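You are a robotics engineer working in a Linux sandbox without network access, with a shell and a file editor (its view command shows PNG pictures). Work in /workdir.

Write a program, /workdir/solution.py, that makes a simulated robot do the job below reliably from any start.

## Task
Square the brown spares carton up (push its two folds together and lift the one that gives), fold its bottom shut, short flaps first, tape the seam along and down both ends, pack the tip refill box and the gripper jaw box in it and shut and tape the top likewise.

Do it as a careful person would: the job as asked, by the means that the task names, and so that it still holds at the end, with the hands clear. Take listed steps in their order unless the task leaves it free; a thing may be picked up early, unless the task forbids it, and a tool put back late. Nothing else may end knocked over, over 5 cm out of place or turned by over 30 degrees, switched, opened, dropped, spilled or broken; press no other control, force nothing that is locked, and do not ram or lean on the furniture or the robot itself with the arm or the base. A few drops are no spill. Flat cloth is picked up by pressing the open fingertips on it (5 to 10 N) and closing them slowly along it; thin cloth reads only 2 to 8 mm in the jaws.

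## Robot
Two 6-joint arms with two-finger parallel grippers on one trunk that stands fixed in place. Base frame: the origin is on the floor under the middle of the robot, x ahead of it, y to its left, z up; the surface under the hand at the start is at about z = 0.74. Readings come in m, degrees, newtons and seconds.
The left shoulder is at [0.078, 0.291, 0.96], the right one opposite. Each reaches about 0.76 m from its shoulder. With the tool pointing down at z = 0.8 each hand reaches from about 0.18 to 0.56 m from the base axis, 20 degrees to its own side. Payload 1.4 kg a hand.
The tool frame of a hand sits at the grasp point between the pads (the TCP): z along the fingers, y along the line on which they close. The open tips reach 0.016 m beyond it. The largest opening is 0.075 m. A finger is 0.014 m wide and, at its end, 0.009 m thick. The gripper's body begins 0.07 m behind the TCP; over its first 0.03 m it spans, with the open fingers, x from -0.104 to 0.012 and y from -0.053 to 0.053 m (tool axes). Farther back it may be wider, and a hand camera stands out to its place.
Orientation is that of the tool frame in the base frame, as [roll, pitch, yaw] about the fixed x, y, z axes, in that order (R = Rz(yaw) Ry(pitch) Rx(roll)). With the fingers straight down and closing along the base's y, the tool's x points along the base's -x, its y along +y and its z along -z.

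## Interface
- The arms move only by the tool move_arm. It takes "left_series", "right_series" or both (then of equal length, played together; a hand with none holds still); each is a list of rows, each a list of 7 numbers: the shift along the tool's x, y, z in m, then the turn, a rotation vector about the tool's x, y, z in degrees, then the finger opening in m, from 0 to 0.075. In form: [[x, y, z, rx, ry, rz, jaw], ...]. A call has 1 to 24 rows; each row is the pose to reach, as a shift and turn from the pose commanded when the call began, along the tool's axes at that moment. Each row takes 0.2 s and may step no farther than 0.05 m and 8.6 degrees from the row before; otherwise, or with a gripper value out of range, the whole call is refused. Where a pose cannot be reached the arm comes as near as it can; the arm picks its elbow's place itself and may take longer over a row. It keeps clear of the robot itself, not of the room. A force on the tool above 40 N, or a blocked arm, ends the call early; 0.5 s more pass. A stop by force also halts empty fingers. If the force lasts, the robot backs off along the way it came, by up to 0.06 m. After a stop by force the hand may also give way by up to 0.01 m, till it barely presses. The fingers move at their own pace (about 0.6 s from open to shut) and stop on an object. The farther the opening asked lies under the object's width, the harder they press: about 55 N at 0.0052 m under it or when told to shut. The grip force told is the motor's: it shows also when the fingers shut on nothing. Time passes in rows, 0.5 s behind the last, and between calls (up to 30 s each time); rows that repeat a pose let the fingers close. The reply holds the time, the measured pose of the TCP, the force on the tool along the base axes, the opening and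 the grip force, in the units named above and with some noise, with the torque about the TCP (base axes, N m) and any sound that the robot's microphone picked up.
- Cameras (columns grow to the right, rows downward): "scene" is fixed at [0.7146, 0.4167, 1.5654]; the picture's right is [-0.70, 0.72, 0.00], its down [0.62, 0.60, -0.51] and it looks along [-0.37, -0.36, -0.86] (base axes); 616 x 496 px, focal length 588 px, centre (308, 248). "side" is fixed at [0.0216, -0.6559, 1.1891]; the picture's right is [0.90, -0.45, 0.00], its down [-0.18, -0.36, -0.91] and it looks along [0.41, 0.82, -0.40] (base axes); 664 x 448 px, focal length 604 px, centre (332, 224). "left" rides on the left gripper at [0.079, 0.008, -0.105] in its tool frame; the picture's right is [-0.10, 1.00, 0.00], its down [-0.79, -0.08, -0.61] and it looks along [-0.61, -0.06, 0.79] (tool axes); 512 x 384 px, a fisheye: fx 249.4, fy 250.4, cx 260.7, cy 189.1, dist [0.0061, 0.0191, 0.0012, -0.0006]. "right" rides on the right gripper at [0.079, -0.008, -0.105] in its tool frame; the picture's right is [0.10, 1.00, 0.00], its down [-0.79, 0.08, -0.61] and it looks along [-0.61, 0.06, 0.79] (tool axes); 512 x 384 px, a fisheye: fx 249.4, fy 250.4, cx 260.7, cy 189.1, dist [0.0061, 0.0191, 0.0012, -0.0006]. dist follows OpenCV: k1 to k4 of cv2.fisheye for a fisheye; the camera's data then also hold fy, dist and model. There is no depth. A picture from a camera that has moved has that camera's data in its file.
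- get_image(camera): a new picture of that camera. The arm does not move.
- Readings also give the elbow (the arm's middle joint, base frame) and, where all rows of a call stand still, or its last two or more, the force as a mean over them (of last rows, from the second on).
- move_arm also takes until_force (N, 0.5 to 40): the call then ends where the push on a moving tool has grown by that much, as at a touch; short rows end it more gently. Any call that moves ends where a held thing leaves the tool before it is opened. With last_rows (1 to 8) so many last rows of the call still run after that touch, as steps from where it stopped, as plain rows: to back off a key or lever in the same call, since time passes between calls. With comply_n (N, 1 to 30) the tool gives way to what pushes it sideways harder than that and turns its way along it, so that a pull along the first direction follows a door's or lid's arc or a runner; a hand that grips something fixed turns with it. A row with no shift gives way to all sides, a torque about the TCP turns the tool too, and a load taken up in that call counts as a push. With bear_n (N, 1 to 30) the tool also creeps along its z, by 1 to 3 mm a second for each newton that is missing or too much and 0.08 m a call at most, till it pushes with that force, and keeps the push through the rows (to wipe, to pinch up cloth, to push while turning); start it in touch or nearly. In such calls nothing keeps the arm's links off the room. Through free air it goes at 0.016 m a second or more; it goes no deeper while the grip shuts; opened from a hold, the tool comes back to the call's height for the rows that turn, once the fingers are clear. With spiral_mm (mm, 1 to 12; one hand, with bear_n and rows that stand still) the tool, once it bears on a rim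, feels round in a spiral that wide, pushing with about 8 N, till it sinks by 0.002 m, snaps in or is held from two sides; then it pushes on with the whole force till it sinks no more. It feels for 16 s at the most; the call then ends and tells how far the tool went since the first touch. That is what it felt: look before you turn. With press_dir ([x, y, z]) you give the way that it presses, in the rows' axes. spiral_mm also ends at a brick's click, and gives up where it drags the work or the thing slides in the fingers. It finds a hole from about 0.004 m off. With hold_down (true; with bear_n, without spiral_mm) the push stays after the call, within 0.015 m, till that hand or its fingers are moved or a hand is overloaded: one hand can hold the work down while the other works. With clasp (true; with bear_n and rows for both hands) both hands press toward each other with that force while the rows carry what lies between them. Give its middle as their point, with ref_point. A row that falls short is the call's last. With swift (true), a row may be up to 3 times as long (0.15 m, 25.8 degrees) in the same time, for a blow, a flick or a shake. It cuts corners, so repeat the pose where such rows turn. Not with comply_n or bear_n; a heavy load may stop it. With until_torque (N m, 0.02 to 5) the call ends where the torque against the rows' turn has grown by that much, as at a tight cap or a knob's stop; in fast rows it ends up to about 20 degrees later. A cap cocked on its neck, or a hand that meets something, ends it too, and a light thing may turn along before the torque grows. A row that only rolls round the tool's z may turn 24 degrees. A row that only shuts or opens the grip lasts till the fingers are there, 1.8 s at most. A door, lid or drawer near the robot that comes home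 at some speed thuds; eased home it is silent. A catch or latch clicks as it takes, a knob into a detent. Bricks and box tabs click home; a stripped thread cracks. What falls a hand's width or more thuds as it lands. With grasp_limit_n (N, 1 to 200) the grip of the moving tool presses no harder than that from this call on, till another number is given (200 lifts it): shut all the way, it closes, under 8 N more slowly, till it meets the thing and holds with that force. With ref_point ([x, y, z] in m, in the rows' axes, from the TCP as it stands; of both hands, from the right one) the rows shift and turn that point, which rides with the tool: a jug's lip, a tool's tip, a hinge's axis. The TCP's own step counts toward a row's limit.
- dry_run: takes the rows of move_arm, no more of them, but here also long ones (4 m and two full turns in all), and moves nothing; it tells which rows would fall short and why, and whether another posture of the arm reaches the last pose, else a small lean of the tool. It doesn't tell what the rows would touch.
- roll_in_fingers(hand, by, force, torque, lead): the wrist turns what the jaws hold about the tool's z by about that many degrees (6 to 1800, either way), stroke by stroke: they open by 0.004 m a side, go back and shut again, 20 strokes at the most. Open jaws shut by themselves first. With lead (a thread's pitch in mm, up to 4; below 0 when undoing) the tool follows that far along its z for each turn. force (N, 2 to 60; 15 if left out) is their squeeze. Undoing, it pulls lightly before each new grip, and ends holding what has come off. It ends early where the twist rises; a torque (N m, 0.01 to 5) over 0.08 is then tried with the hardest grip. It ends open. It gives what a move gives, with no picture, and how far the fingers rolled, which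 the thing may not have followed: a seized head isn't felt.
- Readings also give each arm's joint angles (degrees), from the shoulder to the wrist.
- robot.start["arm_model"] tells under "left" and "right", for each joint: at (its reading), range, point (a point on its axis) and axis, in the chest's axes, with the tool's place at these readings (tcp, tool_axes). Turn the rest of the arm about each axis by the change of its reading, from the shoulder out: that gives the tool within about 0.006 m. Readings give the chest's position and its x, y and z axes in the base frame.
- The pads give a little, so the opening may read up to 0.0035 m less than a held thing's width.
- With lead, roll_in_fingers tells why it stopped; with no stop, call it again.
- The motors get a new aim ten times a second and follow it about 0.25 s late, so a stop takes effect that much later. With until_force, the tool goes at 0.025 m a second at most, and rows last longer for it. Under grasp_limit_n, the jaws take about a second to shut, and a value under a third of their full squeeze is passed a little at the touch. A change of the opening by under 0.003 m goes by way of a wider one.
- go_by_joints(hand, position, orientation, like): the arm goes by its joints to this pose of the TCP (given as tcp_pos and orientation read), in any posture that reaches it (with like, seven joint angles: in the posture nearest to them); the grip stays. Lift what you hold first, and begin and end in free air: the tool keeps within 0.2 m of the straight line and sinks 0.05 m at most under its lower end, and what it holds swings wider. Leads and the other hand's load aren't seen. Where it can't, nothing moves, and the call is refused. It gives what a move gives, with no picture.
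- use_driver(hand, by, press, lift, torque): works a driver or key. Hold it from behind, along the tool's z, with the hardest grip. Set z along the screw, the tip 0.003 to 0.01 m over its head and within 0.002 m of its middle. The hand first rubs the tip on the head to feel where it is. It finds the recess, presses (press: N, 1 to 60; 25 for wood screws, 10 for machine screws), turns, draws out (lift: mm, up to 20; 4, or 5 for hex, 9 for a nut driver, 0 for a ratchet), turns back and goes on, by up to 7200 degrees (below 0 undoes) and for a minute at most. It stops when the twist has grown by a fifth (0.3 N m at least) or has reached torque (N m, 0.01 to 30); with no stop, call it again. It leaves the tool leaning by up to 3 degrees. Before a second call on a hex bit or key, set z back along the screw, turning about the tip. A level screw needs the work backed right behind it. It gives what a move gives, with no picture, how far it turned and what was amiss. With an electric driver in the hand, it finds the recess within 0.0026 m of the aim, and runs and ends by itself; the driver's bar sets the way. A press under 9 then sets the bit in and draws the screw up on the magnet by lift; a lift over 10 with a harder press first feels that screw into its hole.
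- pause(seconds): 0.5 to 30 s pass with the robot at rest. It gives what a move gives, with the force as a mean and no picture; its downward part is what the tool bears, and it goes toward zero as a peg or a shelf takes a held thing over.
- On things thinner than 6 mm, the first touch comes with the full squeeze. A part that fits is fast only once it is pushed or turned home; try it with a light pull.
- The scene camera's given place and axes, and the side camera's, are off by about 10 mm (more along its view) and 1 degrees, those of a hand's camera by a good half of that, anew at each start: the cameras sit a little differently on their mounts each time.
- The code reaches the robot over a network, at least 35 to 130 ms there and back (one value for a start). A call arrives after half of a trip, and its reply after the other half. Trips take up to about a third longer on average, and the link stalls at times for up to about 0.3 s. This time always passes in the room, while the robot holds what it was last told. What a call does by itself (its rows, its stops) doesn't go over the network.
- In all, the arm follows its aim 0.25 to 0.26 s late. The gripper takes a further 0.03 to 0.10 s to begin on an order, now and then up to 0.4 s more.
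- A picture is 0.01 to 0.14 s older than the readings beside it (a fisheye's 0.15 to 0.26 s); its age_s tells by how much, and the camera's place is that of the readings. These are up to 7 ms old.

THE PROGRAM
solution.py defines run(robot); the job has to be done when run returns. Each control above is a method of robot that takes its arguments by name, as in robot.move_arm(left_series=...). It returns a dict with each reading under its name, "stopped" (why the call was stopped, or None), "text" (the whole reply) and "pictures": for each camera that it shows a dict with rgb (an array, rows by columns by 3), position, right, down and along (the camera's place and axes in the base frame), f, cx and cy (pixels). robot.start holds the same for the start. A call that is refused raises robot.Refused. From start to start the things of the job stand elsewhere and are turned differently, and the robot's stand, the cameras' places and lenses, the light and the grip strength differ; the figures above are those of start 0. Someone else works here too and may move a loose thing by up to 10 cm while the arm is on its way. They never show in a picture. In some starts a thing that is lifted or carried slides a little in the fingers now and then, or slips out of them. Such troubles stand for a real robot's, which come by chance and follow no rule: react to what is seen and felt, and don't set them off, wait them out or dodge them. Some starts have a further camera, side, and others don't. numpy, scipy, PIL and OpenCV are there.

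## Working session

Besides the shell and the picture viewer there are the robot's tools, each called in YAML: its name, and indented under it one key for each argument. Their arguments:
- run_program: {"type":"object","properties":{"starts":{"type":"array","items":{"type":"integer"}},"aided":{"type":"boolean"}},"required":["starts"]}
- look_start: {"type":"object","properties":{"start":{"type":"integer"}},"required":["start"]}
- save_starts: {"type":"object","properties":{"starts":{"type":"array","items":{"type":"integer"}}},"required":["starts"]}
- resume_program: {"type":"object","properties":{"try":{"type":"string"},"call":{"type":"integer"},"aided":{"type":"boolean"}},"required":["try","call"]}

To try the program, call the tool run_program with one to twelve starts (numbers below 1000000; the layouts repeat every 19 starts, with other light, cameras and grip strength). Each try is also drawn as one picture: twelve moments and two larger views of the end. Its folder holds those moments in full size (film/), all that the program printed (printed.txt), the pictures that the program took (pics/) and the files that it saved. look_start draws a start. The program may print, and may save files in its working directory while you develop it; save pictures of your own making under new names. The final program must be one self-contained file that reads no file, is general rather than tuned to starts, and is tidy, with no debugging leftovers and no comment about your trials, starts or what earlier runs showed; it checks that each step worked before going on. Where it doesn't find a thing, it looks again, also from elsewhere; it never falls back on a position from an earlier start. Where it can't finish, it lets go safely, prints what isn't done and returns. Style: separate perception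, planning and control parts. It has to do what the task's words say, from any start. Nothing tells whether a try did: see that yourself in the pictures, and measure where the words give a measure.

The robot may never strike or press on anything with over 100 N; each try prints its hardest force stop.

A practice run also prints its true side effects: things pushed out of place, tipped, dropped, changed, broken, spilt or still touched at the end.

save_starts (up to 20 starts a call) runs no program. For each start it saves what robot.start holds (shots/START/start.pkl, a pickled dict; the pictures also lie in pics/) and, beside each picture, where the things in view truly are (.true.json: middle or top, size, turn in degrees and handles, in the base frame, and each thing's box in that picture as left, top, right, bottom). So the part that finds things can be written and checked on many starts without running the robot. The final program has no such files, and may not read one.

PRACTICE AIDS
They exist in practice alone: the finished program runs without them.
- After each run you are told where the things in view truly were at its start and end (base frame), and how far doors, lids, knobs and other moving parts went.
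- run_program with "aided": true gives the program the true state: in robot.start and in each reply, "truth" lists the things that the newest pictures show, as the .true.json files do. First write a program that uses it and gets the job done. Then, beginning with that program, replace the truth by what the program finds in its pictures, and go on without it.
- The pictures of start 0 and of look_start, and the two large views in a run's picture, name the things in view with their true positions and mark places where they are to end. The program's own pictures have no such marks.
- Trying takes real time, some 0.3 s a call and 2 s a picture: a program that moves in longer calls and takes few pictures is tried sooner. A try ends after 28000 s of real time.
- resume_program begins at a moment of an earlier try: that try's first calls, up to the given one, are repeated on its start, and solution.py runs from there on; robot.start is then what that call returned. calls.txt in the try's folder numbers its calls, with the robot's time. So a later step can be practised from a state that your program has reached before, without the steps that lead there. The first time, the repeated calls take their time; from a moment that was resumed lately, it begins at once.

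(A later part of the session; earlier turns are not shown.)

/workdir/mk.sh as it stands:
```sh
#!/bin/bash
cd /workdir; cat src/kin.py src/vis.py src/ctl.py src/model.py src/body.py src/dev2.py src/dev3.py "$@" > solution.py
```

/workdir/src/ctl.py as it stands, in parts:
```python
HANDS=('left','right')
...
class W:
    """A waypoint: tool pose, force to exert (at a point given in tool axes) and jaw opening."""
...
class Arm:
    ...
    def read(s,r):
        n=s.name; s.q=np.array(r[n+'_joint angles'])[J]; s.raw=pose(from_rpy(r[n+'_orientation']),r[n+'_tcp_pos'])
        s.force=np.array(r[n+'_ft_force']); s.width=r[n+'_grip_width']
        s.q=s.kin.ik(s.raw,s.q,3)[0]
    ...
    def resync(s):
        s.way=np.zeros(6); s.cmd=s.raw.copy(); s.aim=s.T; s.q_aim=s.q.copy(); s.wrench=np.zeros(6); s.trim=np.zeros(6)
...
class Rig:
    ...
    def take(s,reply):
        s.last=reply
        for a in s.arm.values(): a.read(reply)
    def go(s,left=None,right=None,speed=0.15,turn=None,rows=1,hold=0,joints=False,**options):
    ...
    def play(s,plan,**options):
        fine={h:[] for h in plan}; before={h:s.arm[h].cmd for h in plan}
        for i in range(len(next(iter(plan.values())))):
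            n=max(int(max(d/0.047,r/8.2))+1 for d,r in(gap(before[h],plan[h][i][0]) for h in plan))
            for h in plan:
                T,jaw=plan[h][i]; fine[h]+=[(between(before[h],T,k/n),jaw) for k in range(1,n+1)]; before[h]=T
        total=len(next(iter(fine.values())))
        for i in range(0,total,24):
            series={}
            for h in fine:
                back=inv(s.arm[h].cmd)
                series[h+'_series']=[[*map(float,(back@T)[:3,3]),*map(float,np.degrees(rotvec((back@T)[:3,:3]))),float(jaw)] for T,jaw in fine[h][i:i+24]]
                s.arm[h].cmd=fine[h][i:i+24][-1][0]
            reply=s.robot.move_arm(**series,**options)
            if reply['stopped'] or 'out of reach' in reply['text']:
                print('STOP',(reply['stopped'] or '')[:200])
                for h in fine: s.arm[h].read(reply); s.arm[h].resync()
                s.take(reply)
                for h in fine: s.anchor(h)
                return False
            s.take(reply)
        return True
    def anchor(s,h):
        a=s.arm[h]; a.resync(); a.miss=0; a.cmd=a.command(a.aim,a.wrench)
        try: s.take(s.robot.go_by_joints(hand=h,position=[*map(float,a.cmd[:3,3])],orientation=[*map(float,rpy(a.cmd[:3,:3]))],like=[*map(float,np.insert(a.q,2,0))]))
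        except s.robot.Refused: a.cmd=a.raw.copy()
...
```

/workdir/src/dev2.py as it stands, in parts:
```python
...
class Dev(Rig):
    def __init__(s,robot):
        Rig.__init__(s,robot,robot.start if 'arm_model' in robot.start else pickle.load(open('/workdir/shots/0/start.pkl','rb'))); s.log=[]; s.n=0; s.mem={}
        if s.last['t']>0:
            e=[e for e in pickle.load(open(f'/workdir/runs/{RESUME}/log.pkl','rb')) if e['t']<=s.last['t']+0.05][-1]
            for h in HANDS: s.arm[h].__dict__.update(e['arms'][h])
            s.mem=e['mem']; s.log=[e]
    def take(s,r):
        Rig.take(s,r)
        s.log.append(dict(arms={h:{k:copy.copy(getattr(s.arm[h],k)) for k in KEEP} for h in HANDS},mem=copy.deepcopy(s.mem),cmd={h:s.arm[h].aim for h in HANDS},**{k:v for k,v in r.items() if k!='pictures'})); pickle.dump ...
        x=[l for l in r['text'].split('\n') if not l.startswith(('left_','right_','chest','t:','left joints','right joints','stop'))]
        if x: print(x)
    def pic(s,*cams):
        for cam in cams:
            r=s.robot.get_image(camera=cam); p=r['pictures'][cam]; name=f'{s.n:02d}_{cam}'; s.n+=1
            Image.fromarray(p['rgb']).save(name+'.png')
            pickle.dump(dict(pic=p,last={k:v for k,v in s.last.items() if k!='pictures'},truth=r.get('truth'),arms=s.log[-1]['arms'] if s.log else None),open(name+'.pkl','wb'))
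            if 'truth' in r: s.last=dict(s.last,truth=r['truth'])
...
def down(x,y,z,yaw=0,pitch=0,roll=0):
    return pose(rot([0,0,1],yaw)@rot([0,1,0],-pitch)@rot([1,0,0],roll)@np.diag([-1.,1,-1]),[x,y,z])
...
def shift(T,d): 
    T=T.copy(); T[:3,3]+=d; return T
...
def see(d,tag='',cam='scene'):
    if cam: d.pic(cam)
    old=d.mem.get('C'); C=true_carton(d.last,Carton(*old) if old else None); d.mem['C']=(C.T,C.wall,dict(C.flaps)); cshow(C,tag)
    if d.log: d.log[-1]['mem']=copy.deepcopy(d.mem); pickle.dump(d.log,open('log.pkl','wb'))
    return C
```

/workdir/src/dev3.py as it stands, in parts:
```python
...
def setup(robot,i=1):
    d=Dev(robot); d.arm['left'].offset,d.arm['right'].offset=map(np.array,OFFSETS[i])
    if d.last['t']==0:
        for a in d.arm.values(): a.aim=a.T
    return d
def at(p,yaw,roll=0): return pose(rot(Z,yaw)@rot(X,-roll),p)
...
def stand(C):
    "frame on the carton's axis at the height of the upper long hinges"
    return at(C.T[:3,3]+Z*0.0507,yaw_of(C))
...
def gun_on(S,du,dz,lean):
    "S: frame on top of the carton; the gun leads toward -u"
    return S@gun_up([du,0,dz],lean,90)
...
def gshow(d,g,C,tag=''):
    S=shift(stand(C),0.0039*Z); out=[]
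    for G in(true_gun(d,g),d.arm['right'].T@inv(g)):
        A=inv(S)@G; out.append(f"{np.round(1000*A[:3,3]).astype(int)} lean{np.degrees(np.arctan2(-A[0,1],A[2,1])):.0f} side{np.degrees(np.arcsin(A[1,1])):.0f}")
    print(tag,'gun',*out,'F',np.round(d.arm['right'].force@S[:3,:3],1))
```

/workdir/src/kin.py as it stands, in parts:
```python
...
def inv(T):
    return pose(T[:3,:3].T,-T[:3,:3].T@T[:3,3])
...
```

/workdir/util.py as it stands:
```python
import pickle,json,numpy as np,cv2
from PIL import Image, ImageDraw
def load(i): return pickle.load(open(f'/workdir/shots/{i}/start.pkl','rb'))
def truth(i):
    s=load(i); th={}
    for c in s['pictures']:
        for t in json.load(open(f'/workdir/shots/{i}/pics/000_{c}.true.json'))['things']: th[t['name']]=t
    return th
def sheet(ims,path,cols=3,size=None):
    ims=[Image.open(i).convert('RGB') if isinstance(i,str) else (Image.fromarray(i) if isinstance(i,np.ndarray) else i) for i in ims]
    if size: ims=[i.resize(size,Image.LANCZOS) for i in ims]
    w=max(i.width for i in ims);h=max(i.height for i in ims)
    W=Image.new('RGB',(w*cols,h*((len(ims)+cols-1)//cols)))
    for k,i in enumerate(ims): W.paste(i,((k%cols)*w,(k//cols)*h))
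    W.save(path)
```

View /workdir/tmp/a.png

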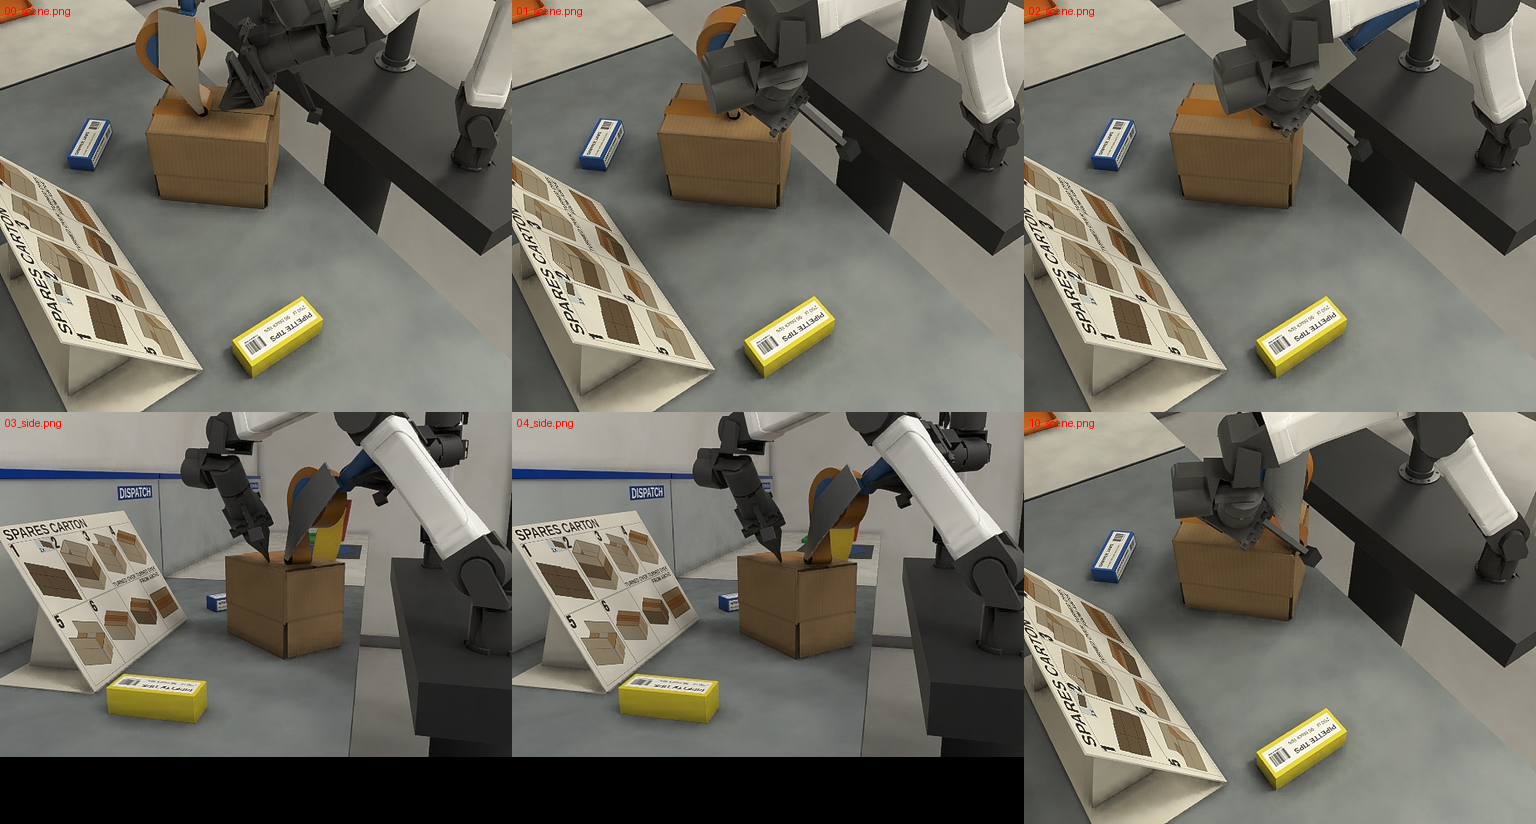

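```bash
cd /workdir
python3 - <<'E'
import re
s=open('src/dev2.py').read()
s=s.replace("e=[e for e in pickle.load(open(f'/workdir/runs/{RESUME}/log.pkl','rb')) if e['t']<=s.last['t']+0.05][-1]","e=[e for e in pickle.load(open(f'/workdir/runs/{RESUME}/log.pkl','rb')) if e['t']<=s.last['t']+0.45][-1]")
s=s.replace("'stop'))]","'stop','stops so'))]")
open('src/dev2.py','w').write(s)
s=open('src/ctl.py').read()
s=s.replace("""                for h in fine: s.arm[h].read(reply); s.arm[h].resync()
                s.take(reply)
                for h in fine: s.anchor(h)""","""                for h in HANDS: s.arm[h].read(reply); s.arm[h].resync()
                s.take(reply)
                if not reply['stopped']:
                    for h in HANDS: s.anchor(h)""")
open('src/ctl.py','w').write(s)
E
python3 - <<'E'
import pickle
for r in('035',):
  for e in pickle.load(open(f'/workdir/runs/{r}_start1/log.pkl','rb')):
    for l in e['text'].split('\n'):
        if 'stopped' in l or 'reach' in l: print(round(e['t']),l)
E
cat > exp22.py <<'E'
RESUME='034_start1'
def run(robot):
    d=setup(robot); L,R=d.arm['left'],d.arm['right']; g=d.mem['g']
    L.__dict__.update([e for e in pickle.load(open('/workdir/runs/030_start1/log.pkl','rb')) if e['t']<206][-1]['arms']['left'])
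    def U(du,dz,lean,F=(0,0,0)): return W(gun_on(S,du,dz,lean)@g,S[:3,:3]@F,at=inv(g)[:3,3])
    def look(tag,cam='scene'): C=see(d,tag,cam); gshow(d,g,C); return C
    C=see(d,'mid',None,expect=at([0.398,-0.016,0.861],-42,90)); S=shift(stand(C),0.0039*Z); u,v=S[:3,0],S[:3,1]
    d.go(W(L.aim),speed=0.04); d.go(shift(L.aim,0.03*Z-0.01*u),speed=0.05)
    d.go(shift(L.aim,0.12*v+0.02*Z-0.03*u)); d.go(down(0.3,0.4,0.95,yaw=20),joints=True)
    d.go(right=U(-0.05,0.0125,10,[-2,0,-9]),speed=0.04); look('-50')
    d.go(right=U(-0.09,0.0125,30,[-2,0,-9]),speed=0.04); C=look('-90'); S=shift(stand(C),0.0039*Z)
    d.go(right=[U(-0.105,0.0125,30,[-2,0,-5]),U(-0.135,0.012,30,[-1,0,0])],speed=0.04); C=look('past','side'); S=shift(stand(C),0.0039*Z)
    d.go(right=[U(-0.13,-0.01,32,[0,0,-1]),U(-0.1215,-0.01,32,[1,0,-1])],speed=0.04); look('wall','side')
    d.go(right=U(-0.1215,-0.05,32,[1,0,-1.5]),speed=0.04); C=look('down','side'); S=shift(stand(C),0.0039*Z)
    for lean in(15,0,-15):
        a=np.radians(lean); out=max(0.0125,0.022*np.cos(a)-0.014*np.sin(a))
        d.go(right=U(-0.109-out,-0.05,lean,[1,0,-1]),speed=0.04,hold=3); look(lean,'side')
        if 'snap' in d.log[-1]['text']: break
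    d.go(right=U(-0.18,-0.05,0),speed=0.04); look('off','side'); d.pic('scene')
E
./mk.sh exp22.py; python3 mock.py 1 034_start1 | grep -v 'yaw-\|^l \| gun \|heard'
```

```text
258 stopped in row 2 (left hand): the arm was blocked (hand on something outside); the commanded pose is now the measured one
278 left hand out of reach, approached as far as the arm can: row 3 (row 3: the arm would meet the other arm; short by 0.006 m and 1.0 degrees)
280 right hand out of reach, approached as far as the arm can: row 1 (row 1: the arm would meet the other arm; short by 0.003 m and 0.0 degrees)
mock ok 13 284.8
```

resume_program:
  try: "runs/034_start1"
  call: 149
  aided: true

```text
start 1: the program ran to its end; ended at 292 s after 23 calls; force stops 0; side effects: spares gun is still touched; picture: runs/036_start1/film.png
truly, at the start (base frame, m): brown spares carton middle [0.455, 0.088, 0.742], turned -106.0 degrees; tip refill box middle [0.516, 0.347, 0.761], turned 1.0 degrees; brown spares carton inside top [0.412, 0.1, 0.813], turned -106.0 degrees; gripper jaw box middle [0.578, -0.242, 0.758], turned -132.0 degrees; blue tape gun middle [0.38, -0.329, 0.769], turned -82.0 degrees; brown spares carton right wall middle [0.407, -0.081, 0.744], turned to 2.0 degrees (shut 90.0, open 0.0); brown spares carton right bottom flap middle [0.328, -0.058, 0.744], turned to -0.0 degrees (shut 90.0, open 0.0); brown spares carton right top flap middle [0.486, -0.103, 0.744], turned to -0.0 degrees (shut 90.0, open 0.0); brown spares carton back wall middle [0.417, -0.047, 0.751], turned to 178.0 degrees (shut 90.0, open 0.0); brown spares carton back bottom flap middle [0.334, -0.023, 0.751], turned to 0.0 degrees (shut 90.0, open 0.0); brown spares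 carton left bottom flap middle [0.385, 0.144, 0.748], turned to 0.0 degrees (shut 90.0, open 0.0)
truly, at the end (base frame, m): brown spares carton middle [0.4, -0.087, 0.861], turned -40.0 degrees; tip refill box middle [0.516, 0.347, 0.761], turned 1.0 degrees; brown spares carton inside top [0.446, -0.032, 0.906], turned -40.0 degrees; gripper jaw box middle [0.578, -0.242, 0.758], turned -132.0 degrees; blue tape gun middle [0.312, 0.058, 1.008], turned -51.0 degrees; brown spares carton left bottom flap middle [0.393, 0.011, 0.904], turned to 97.1 degrees (shut 90.0, open 0.0); brown spares carton left wall middle [0.367, 0.035, 0.861], turned to 87.3 degrees (shut 90.0, open 0.0); brown spares carton front bottom flap middle [0.423, -0.06, 0.912], turned to 90.5 degrees (shut 90.0, open 0.0); brown spares carton back bottom flap middle [0.475, -0.009, 0.912], turned to 90.3 degrees (shut 90.0, open 0.0); brown spares carton back wall middle [0.498, 0.018, 0.861], turned to 92.7 degrees (shut 90.0, open 0.0); brown spares carton left top flap middle [0.367, 0.035, 0.779], turned to 0.0 degrees (shut 90.0, open 0.0); brown spares carton right bottom flap middle [0.504, -0.08, 0.904], turned to 97.2 degrees (shut 90.0, open 0.0); brown spares carton front top flap middle [0.399, -0.087, 0.775], turned to -0.7 degrees (shut 90.0, open 0.0); brown spares carton back top flap middle [0.498, 0.018, 0.775], turned to -0.1 degrees (shut 90.0, open 0.0); brown spares carton right wall middle [0.53, -0.104, 0.861], turned to 87.3 degrees (shut 90.0, open 0.0); brown spares carton right top flap middle [0.53, -0.104, 0.779], turned to -0.0 degrees (shut 90.0, open 0.0)
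truly, parts that move: brown spares carton right wall turns from 90 (shut) to 0 (open) degrees: 2 at the start, 2 to 87.3 on the way, 87.3 at the end; brown spares carton right bottom flap turns from 90 (shut) to 0 (open) degrees: -0 at the start, -0 to 97.4 on the way, 97.2 at the end; brown spares carton right top flap turns from 90 (shut) to 0 (open) degrees: -0 at the start, -0 to -0 on the way, -0 at the end; brown spares carton back wall turns from 90 (shut) to 0 (open) degrees: 178 at the start, 92.7 to 178 on the way, 92.7 at the end; brown spares carton back bottom flap turns from 90 (shut) to 0 (open) degrees: 0 at the start, 0 to 90.5 on the way, 90.3 at the end; brown spares carton left bottom flap turns from 90 (shut) to 0 (open) degrees: 0 at the start, 0 to 97.6 on the way, 97.1 at the end; brown spares carton front bottom flap turns from 90 (shut) to 0 (open) degrees: 90.5 at the start, 90.5 to 90.5 on the way, 90.5 at the end; brown spares carton left wall turns from 90 (shut) to 0 (open) degrees: 87.3 at the start, 87.2 to 87.3 on the way, 87.3 at the end
mid [398 -14 861] yaw-42 uz0.00 v[ 0. -0. -1.] wall87 B:f90,r97,b90,l98 T:f1,r-0,b1,l0
['heard: rip, rip']
-50 [398 -14 861] yaw-42 uz0.00 v[ 0. -0. -1.] wall87 B:f90,r97,b90,l98 T:f1,r-0,b1,l0
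 gun [-41  -9  10] lean12 side0 [-58  -8   3] lean9 side1 F [ 0.  -1.1  5.6]
['heard: rip, rip']
-90 [398 -14 861] yaw-42 uz0.00 v[ 0. -0. -1.] wall87 B:f90,r97,b90,l98 T:f1,r-0,b2,l0
 gun [-84  -7   9] lean33 side-0 [-99  -3  -1] lean29 side1 F [ 2.1 -0.8  3.4]
['heard: rip']
past [398 -14 861] yaw-42 uz-0.00 v[-0.  0. -1.] wall87 B:f90,r97,b90,l98 T:f1,r-0,b2,l0
 gun [-140   -4   10] lean29 side-1 [-153    2    8] lean26 side-1 F [ 2.6 -0.8 -4.5]
wall [410 -27 861] yaw-40 uz0.00 v[-0. -0. -1.] wall87 B:f90,r97,b90,l98 T:f1,r-0,b1,l0
 gun [-122    2   -9] lean37 side0 [-133    1  -16] lean33 side2 F [-1.   1.9 -4. ]
['heard: rip']
down [422 -24 861] yaw-41 uz0.00 v[ 0. -0. -1.] wall87 B:f90,r97,b90,l98 T:f-2,r-0,b4,l0
 gun [-122    2   -7] lean39 side-3 [-133    3  -19] lean35 side-2 F [-2.1 -2.3  5. ]
['heard: rip']
15 [436 -15 860] yaw-41 uz0.00 v[-0.   -0.01 -1.  ] wall87 B:f90,r97,b90,l97 T:f-2,r-0,b12,l0
 gun [-121    3    0] lean17 side-7 [-131   12   -1] lean15 side-7 F [-3.2 -1.8  3.8]
0 [437 -14 860] yaw-41 uz-0.00 v[-0.   -0.01 -1.  ] wall87 B:f90,r97,b90,l97 T:f-2,r-0,b13,l0
 gun [-121    7    3] lean2 side-8 [-129   17    6] lean1 side-9 F [-1.2 -1.6  5. ]
['heard: snap']
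-15 [449 -34 861] yaw-40 uz-0.00 v[ 0.  0. -1.] wall87 B:f90,r97,b90,l97 T:f-1,r-0,b-0,l0
 gun [-158   -1  -32] lean-14 side-3 [-163    5  -32] lean-15 side-3 F [-2.  -0.5  0.5]
off [449 -34 861] yaw-40 uz-0.00 v[-0.  0. -1.] wall87 B:f90,r97,b90,l97 T:f-1,r-0,b-0,l0
 gun [-185  -23  -56] lean4 side2 [-204  -10  -53] lean0 side0 F [ 1.1 -2.2 -6.5]
```

```bash
cd /workdir; python3 - <<'E'
from util import *
import glob
f=lambda n,b:Image.open(n).crop(b).resize((384,384),Image.LANCZOS)
sheet([f(n,(240,60,500,320)) for n in sorted(glob.glob('runs/036_start1/*_side.png'))]+[f('runs/036_start1/09_scene.png',(110,10,370,270))],'tmp/a.png',4)
E
```

```text
(no output)
```

View /workdir/tmp/a.png

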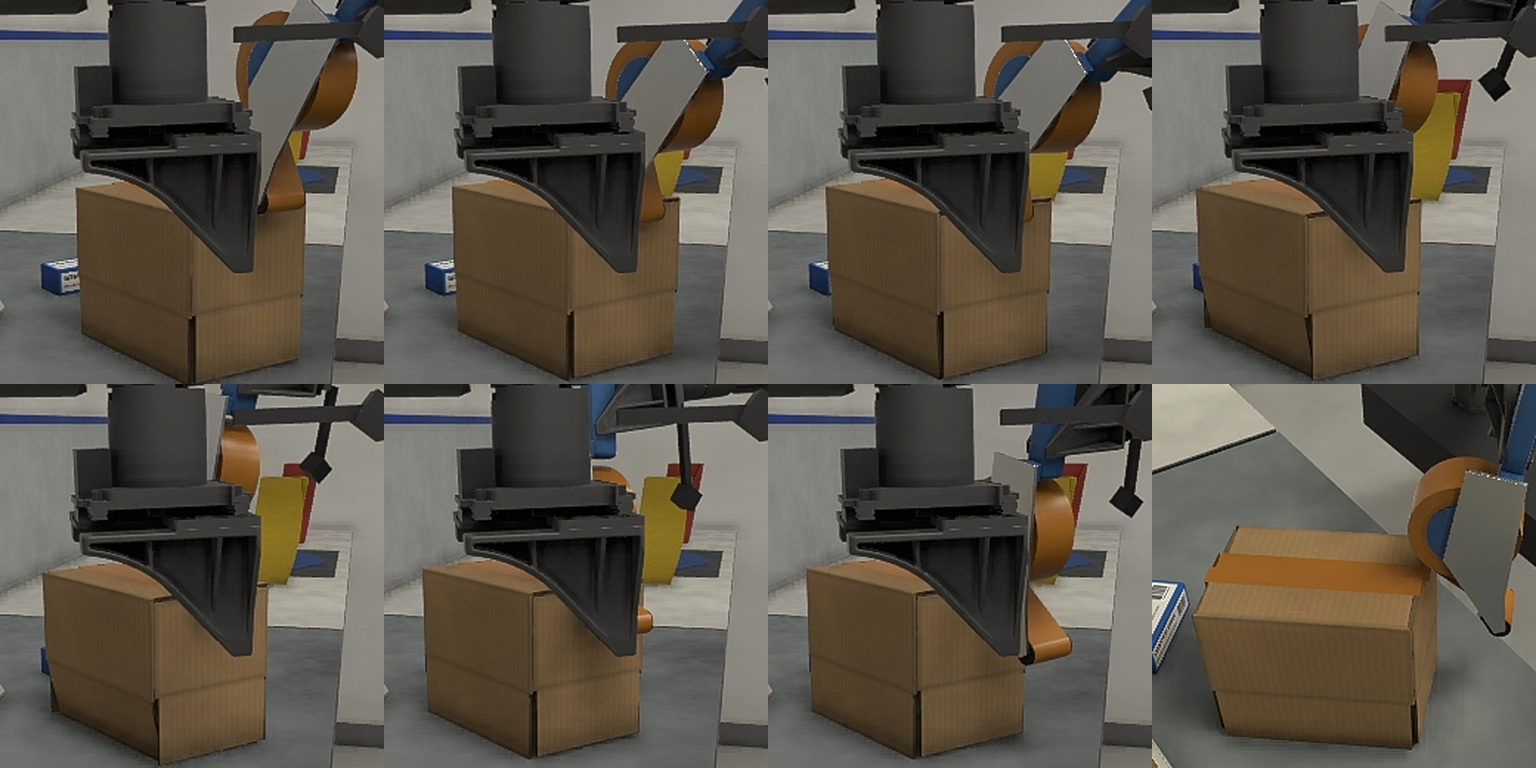

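```bash
cd /workdir; python3 - <<'E'
from util import *
import glob
ims=[Image.open(f'runs/016_start1/0{i}_right.png') for i in range(3)]
sheet(ims,'tmp/a.png',3)
E
```

```text
(no output)
```

View /workdir/tmp/a.png

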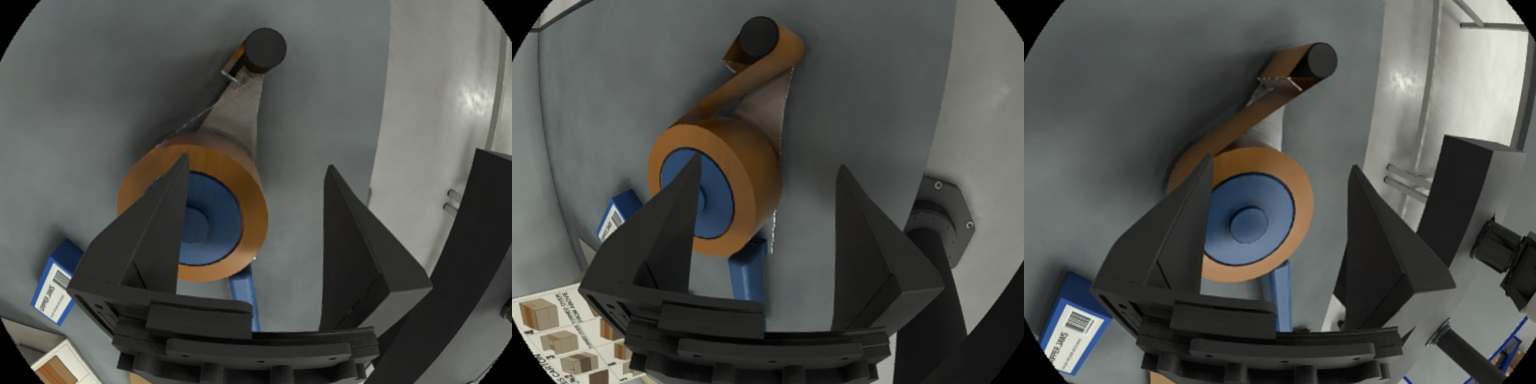

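```bash
cd /workdir; tail -24 runs/036_start1/calls.txt | tr '\n' ';'; cat > exp23.py <<'E'
RESUME='036_start1'
def run(robot):
    d=setup(robot); L,R=d.arm['left'],d.arm['right']; g=d.mem['g']
    def U(du,dz,lean,F=(0,0,0)): return W(gun_on(S,du,dz,lean)@g,S[:3,:3]@F,at=inv(g)[:3,3])
    def look(tag,cam='side'): C=see(d,tag,cam); gshow(d,g,C); return C
    C=see(d,'mid',None,expect=at([0.398,-0.016,0.861],-42,90)); S=shift(stand(C),0.0039*Z); u,v=S[:3,0],S[:3,1]
    d.go(down(0.3,0.4,1.15,yaw=20,pitch=40),joints=True)
    d.go(right=[U(-0.105,0.0125,30,[-2,0,-5]),U(-0.135,0.012,30,[-1,0,0])],speed=0.04); look('past')
    for dz in(-0.005,-0.02,-0.04):
        d.go(right=U(-0.14,dz,33,[-1,0,-1]),speed=0.04); C=look(dz)
    S=shift(stand(C),0.0039*Z)
    d.go(right=U(-0.1215,-0.04,33,[0,0,-1]),speed=0.04); look('wall')
    d.go(right=U(-0.1215,-0.06,33,[0,0,-1]),speed=0.04); C=look('down'); S=shift(stand(C),0.0039*Z)
    for lean in(20,10,0,-10):
        a=np.radians(lean); out=max(0.0125,0.022*np.cos(a)-0.014*np.sin(a))
        d.go(right=U(-0.112-out,-0.06,lean,[0,0,-1]),speed=0.04,hold=3); snap='snap' in d.log[-1]['text']; look(lean)
        if snap: break
    d.go(right=U(-0.18,-0.05,0),speed=0.04); look('off'); d.go(right=U(-0.18,0.08,0)); d.pic('side')
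E
./mk.sh exp23.py; python3 mock.py 1 036_start1 272 | grep -v 'yaw-\|^l \| gun \|heard'
```

```text
149 254.9 s get_image;150 256.2 s move_arm;151 257.7 s move_arm;152 259.4 s move_arm;153 263.0 s move_arm;154 266.4 s move_arm;155 266.5 s get_image;156 270.4 s move_arm;157 270.5 s get_image;158 272.6 s move_arm;159 272.8 s get_image;160 274.9 s move_arm;161 275.0 s get_image;162 276.9 s move_arm;163 277.1 s get_image;164 280.6 s move_arm;165 280.8 s get_image;166 284.0 s move_arm;167 284.1 s get_image;168 287.2 s move_arm;169 287.4 s get_image;170 290.9 s move_arm;171 291.1 s get_image;172 291.5 s get_image;mock ok 13 292.50000000000006
```

resume_program:
  try: "runs/036_start1"
  call: 157
  aided: true

```text
start 1: the program ran to its end; ended at 297 s after 23 calls; force stops 0; side effects: spares gun is still touched; picture: runs/037_start1/film.png
truly, at the start (base frame, m): brown spares carton middle [0.455, 0.088, 0.742], turned -106.0 degrees; tip refill box middle [0.516, 0.347, 0.761], turned 1.0 degrees; brown spares carton inside top [0.412, 0.1, 0.813], turned -106.0 degrees; gripper jaw box middle [0.578, -0.242, 0.758], turned -132.0 degrees; blue tape gun middle [0.38, -0.329, 0.769], turned -82.0 degrees; brown spares carton right wall middle [0.407, -0.081, 0.744], turned to 2.0 degrees (shut 90.0, open 0.0); brown spares carton right bottom flap middle [0.328, -0.058, 0.744], turned to -0.0 degrees (shut 90.0, open 0.0); brown spares carton right top flap middle [0.486, -0.103, 0.744], turned to -0.0 degrees (shut 90.0, open 0.0); brown spares carton back wall middle [0.417, -0.047, 0.751], turned to 178.0 degrees (shut 90.0, open 0.0); brown spares carton back bottom flap middle [0.334, -0.023, 0.751], turned to 0.0 degrees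 (shut 90.0, open 0.0); brown spares carton left bottom flap middle [0.385, 0.144, 0.748], turned to 0.0 degrees (shut 90.0, open 0.0)
truly, at the end (base frame, m): brown spares carton middle [0.388, -0.099, 0.861], turned -38.0 degrees; tip refill box middle [0.516, 0.347, 0.761], turned 1.0 degrees; brown spares carton inside top [0.432, -0.043, 0.906], turned -38.0 degrees; gripper jaw box middle [0.578, -0.242, 0.758], turned -132.0 degrees; blue tape gun middle [0.295, 0.066, 1.137], turned -40.0 degrees; brown spares carton left bottom flap middle [0.378, -0.002, 0.904], turned to 97.0 degrees (shut 90.0, open 0.0); brown spares carton left wall middle [0.351, 0.021, 0.861], turned to 87.2 degrees (shut 90.0, open 0.0); brown spares carton front bottom flap middle [0.41, -0.071, 0.912], turned to 90.5 degrees (shut 90.0, open 0.0); brown spares carton back bottom flap middle [0.46, -0.019, 0.912], turned to 90.3 degrees (shut 90.0, open 0.0); brown spares carton back wall middle [0.482, 0.009, 0.861], turned to 92.8 degrees (shut 90.0, open 0.0); brown spares carton right bottom flap middle [0.492, -0.088, 0.904], turned to 97.1 degrees (shut 90.0, open 0.0); brown spares carton left top flap middle [0.351, 0.021, 0.779], turned to 0.0 degrees (shut 90.0, open 0.0); brown spares carton right wall middle [0.518, -0.111, 0.861], turned to 87.2 degrees (shut 90.0, open 0.0)
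truly, parts that move: brown spares carton right wall turns from 90 (shut) to 0 (open) degrees: 2 at the start, 2 to 87.3 on the way, 87.2 at the end; brown spares carton right bottom flap turns from 90 (shut) to 0 (open) degrees: -0 at the start, -0 to 97.4 on the way, 97.1 at the end; brown spares carton right top flap turns from 90 (shut) to 0 (open) degrees: -0 at the start, -0 to -0 on the way, -0 at the end; brown spares carton back wall turns from 90 (shut) to 0 (open) degrees: 178 at the start, 92.7 to 178 on the way, 92.8 at the end; brown spares carton back bottom flap turns from 90 (shut) to 0 (open) degrees: 0 at the start, 0 to 90.5 on the way, 90.3 at the end; brown spares carton left bottom flap turns from 90 (shut) to 0 (open) degrees: 0 at the start, 0 to 97.6 on the way, 97 at the end; brown spares carton front bottom flap turns from 90 (shut) to 0 (open) degrees: 90.5 at the start, 90.5 to 90.5 on the way, 90.5 at the end; brown spares carton left wall turns from 90 (shut) to 0 (open) degrees: 87.3 at the start, 87.2 to 87.3 on the way, 87.2 at the end
mid [398 -14 861] yaw-42 uz0.00 v[ 0. -0. -1.] wall87 B:f90,r97,b90,l98 T:f1,r-0,b2,l0
['heard: rip']
past [398 -14 861] yaw-42 uz-0.00 v[-0.  0. -1.] wall87 B:f90,r97,b90,l98 T:f1,r-0,b2,l0
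 gun [-140   -4    8] lean29 side-1 [-153    2    6] lean26 side-1 F [ 2.2 -1.8 -4.5]
-0.005 [398 -14 861] yaw-42 uz-0.00 v[-0.  0. -1.] wall87 B:f90,r97,b90,l98 T:f1,r-0,b2,l0
 gun [-135   -4   -3] lean35 side-1 [-149   -1  -12] lean32 side-0 F [-0.3 -0.1 -2.9]
-0.02 [398 -14 861] yaw-42 uz-0.00 v[ 0.  0. -1.] wall87 B:f90,r97,b90,l98 T:f1,r-0,b2,l0
 gun [-134   -4  -18] lean35 side-1 [-146   -3  -27] lean32 side-0 F [-0.2  0.5 -3.3]
-0.04 [398 -14 861] yaw-42 uz-0.00 v[ 0.  0. -1.] wall87 B:f90,r97,b90,l98 T:f1,r-0,b2,l0
 gun [-135   -3  -35] lean35 side-1 [-148   -1  -45] lean32 side-0 F [-0.8  0.3 -3.5]
wall [405 -20 861] yaw-41 uz-0.00 v[ 0.  0. -1.] wall87 B:f90,r97,b90,l98 T:f1,r-0,b2,l0
 gun [-124    2  -38] lean36 side-1 [-135    3  -46] lean33 side0 F [-2.2  1.  -4.5]
down [407 -22 861] yaw-41 uz0.00 v[-0. -0. -1.] wall87 B:f90,r97,b90,l98 T:f1,r-0,b1,l0
 gun [-124    2  -57] lean36 side-1 [-135    1  -66] lean33 side1 F [-0.5 -0.6 -3.2]
20 [414 -29 861] yaw-39 uz0.00 v[-0. -0. -1.] wall87 B:f90,r97,b90,l97 T:f1,r-0,b1,l0
 gun [-135   -3  -66] lean22 side0 [-146    1  -67] lean19 side1 F [-1.6  1.7 -3.5]
10 [423 -36 861] yaw-38 uz0.00 v[ 0.  0. -1.] wall87 B:f90,r97,b90,l97 T:f1,r-0,b1,l0
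 gun [-152    1  -66] lean11 side-0 [-162    5  -65] lean9 side1 F [-1.2  1.7 -3.4]
['heard: snap']
0 [435 -45 861] yaw-38 uz-0.00 v[-0. -0. -1.] wall87 B:f90,r97,b90,l97 T:f1,r-0,b1,l0
 gun [-173    0  -63] lean1 side-0 [-181    7  -59] lean-1 side-0 F [-2.1  1.7 -3.1]
off [435 -45 861] yaw-38 uz-0.00 v[-0. -0. -1.] wall87 B:f90,r97,b90,l97 T:f1,r-0,b1,l0
 gun [-204   -4  -57] lean2 side1 [-217    6  -54] lean-0 side0 F [ 0.9 -1.3 -5.6]
```

```bash
cd /workdir; python3 - <<'E'
from util import *
import glob
f=lambda n,b:Image.open(n).crop(b).resize((384,384),Image.LANCZOS)
sheet([f(n,(270,110,490,330)) for n in sorted(glob.glob('runs/037_start1/*_side.png'))],'tmp/a.png',4)
E
```

```text
(no output)
```

View /workdir/tmp/a.png

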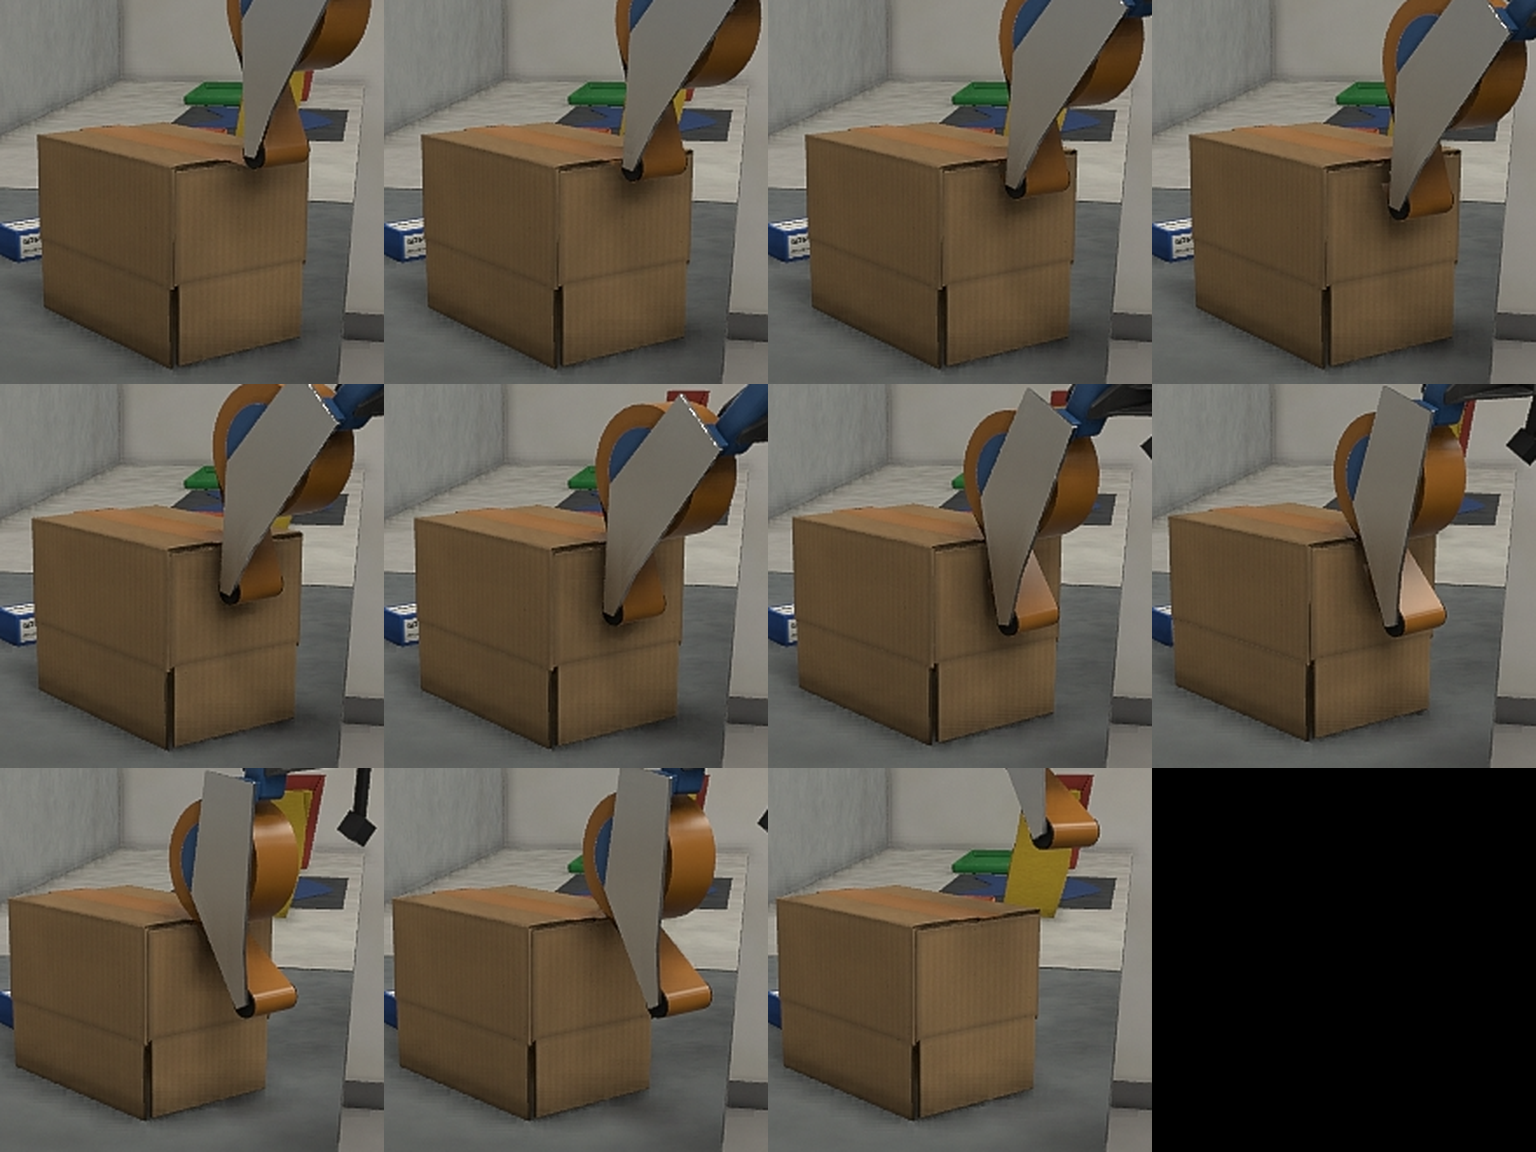

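```bash
cd /workdir
python3 - <<'E'
from util import *
for i in range(19):
    t=truth(i); f=lambda n:(f"{t[n]['centre'][0]:.2f},{t[n]['centre'][1]:.2f},{t[n]['yaw']:.0f}" if n in t else '-').ljust(17)
    s=load(i)
    print(str(i).ljust(2),f('brown spares carton'),f('blue tape gun'),f('tip refill box'),f('gripper jaw box'),f('leaflet'),t.get('leaflet',{}).get('size'),'side' in s['pictures'],np.round(s['pictures']['scene']['position'],2),np.round(s['chest position'],3), [n for n in t if not any(k in n for k in('carton','gun','box','leaflet'))])
E
```

```text
0  0.37,0.06,-118    0.33,-0.33,-82    0.37,0.33,128     0.51,-0.24,130    0.70,0.07,-77     [0.42, 0.193, 0.265] True [0.71 0.42 1.57] [ 0.   -0.    0.96] []
1  0.46,0.09,-106    0.38,-0.33,-82    0.52,0.35,1       0.58,-0.24,-132   -                 None True [0.77 0.65 1.51] [-0.    0.    0.96] []
2  0.39,-0.05,-90    0.33,-0.48,-82    0.48,0.21,-52     0.54,-0.48,-148   -                 None True [-0.13  0.43  1.56] [-0.   -0.    0.96] ['plunger', 'drive bar']
3  0.42,0.14,-124    0.33,-0.28,-82    0.44,0.36,97      0.52,-0.27,24     -                 None True [-0.04 -0.44  1.57] [0.   0.   0.96] []
4  0.35,0.11,-77     0.28,-0.28,-82    0.56,0.33,-103    0.53,-0.30,68     -                 None True [-0.22 -0.75  1.79] [-0.   -0.    0.96] []
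5  0.30,0.03,-68     -                 0.41,0.26,-146    0.42,-0.33,-77    -                 None True [ 0.1  -1.03  1.53] [-0.   -0.    0.96] ['plunger']
6  0.32,0.13,-102    0.28,-0.28,-82    0.46,0.46,-58     0.45,-0.17,159    -                 None True [-0.3  -0.64  1.82] [-0.    0.    0.96] []
7  0.40,0.15,-95     0.28,-0.28,-82    0.39,0.37,81      0.45,-0.19,-69    0.67,0.18,-80     [0.42, 0.193, 0.265] True [ 0.22 -0.48  1.61] [ 0.   -0.    0.96] []
8  0.43,-0.03,-57    0.38,-0.43,-82    0.52,0.19,-163    0.71,-0.28,-119   -                 None True [0.55 0.75 1.54] [0.   0.   0.96] ['plunger', 'drive bar', 'plate rest', 'clamp plate']
9  0.38,0.12,-63     0.28,-0.33,-82    0.43,0.35,-7      0.45,-0.20,6      -                 None True [0.58 0.81 1.37] [0.   0.   0.96] []
10 0.36,-0.00,-59    0.33,-0.38,-82    0.39,0.26,-16     0.58,-0.37,-167   -                 None True [0.62 0.55 1.47] [0.   0.   0.96] []
11 -                 0.33,-0.38,-82    0.52,0.30,-117    0.58,-0.34,148    -                 None True [ 0.08 -0.42  1.67] [0.   0.   0.96] []
12 0.37,0.12,-86     0.28,-0.33,-82    0.49,0.37,-111    0.47,-0.25,139    -                 None True [-0.27 -1.1   2.02] [0.   0.   0.96] []
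13 0.38,0.01,-101    0.28,-0.43,-82    0.41,0.32,-34     0.48,-0.34,105    0.68,-0.08,-97    [0.42, 0.193, 0.265] True [ 0.45 -0.56  1.64] [0.   0.   0.96] []
14 0.47,0.13,-85     0.33,-0.28,-82    0.47,0.35,-91     0.62,-0.19,-130   0.71,0.10,-91     [0.42, 0.193, 0.265] True [ 0.06 -0.39  1.61] [-0.   -0.    0.96] []
15 0.40,0.01,-119    0.28,-0.43,-82    0.59,0.31,46      0.47,-0.46,-60    -                 None True [0.55 0.94 1.83] [-0.    0.    0.96] ['plunger', 'clamp plate', 'drive bar', 'plate rest', 'plunger block']
16 0.41,0.02,-82     0.38,-0.38,-82    0.43,0.23,155     0.62,-0.29,169    -                 None True [0.19 0.77 1.93] [0.   0.   0.96] []
17 0.35,0.04,-84     0.33,-0.38,-82    0.34,0.30,-126    0.61,-0.29,-9     0.67,0.02,-91     [0.42, 0.193, 0.265] True [ 0.74 -0.64  1.46] [0.   0.   0.96] []
18 0.40,-0.01,-100   0.33,-0.33,-82    0.48,0.35,61      0.51,-0.38,-88    -                 None True [ 0.49 -0.7   1.52] [-0.   -0.    0.96] []
```

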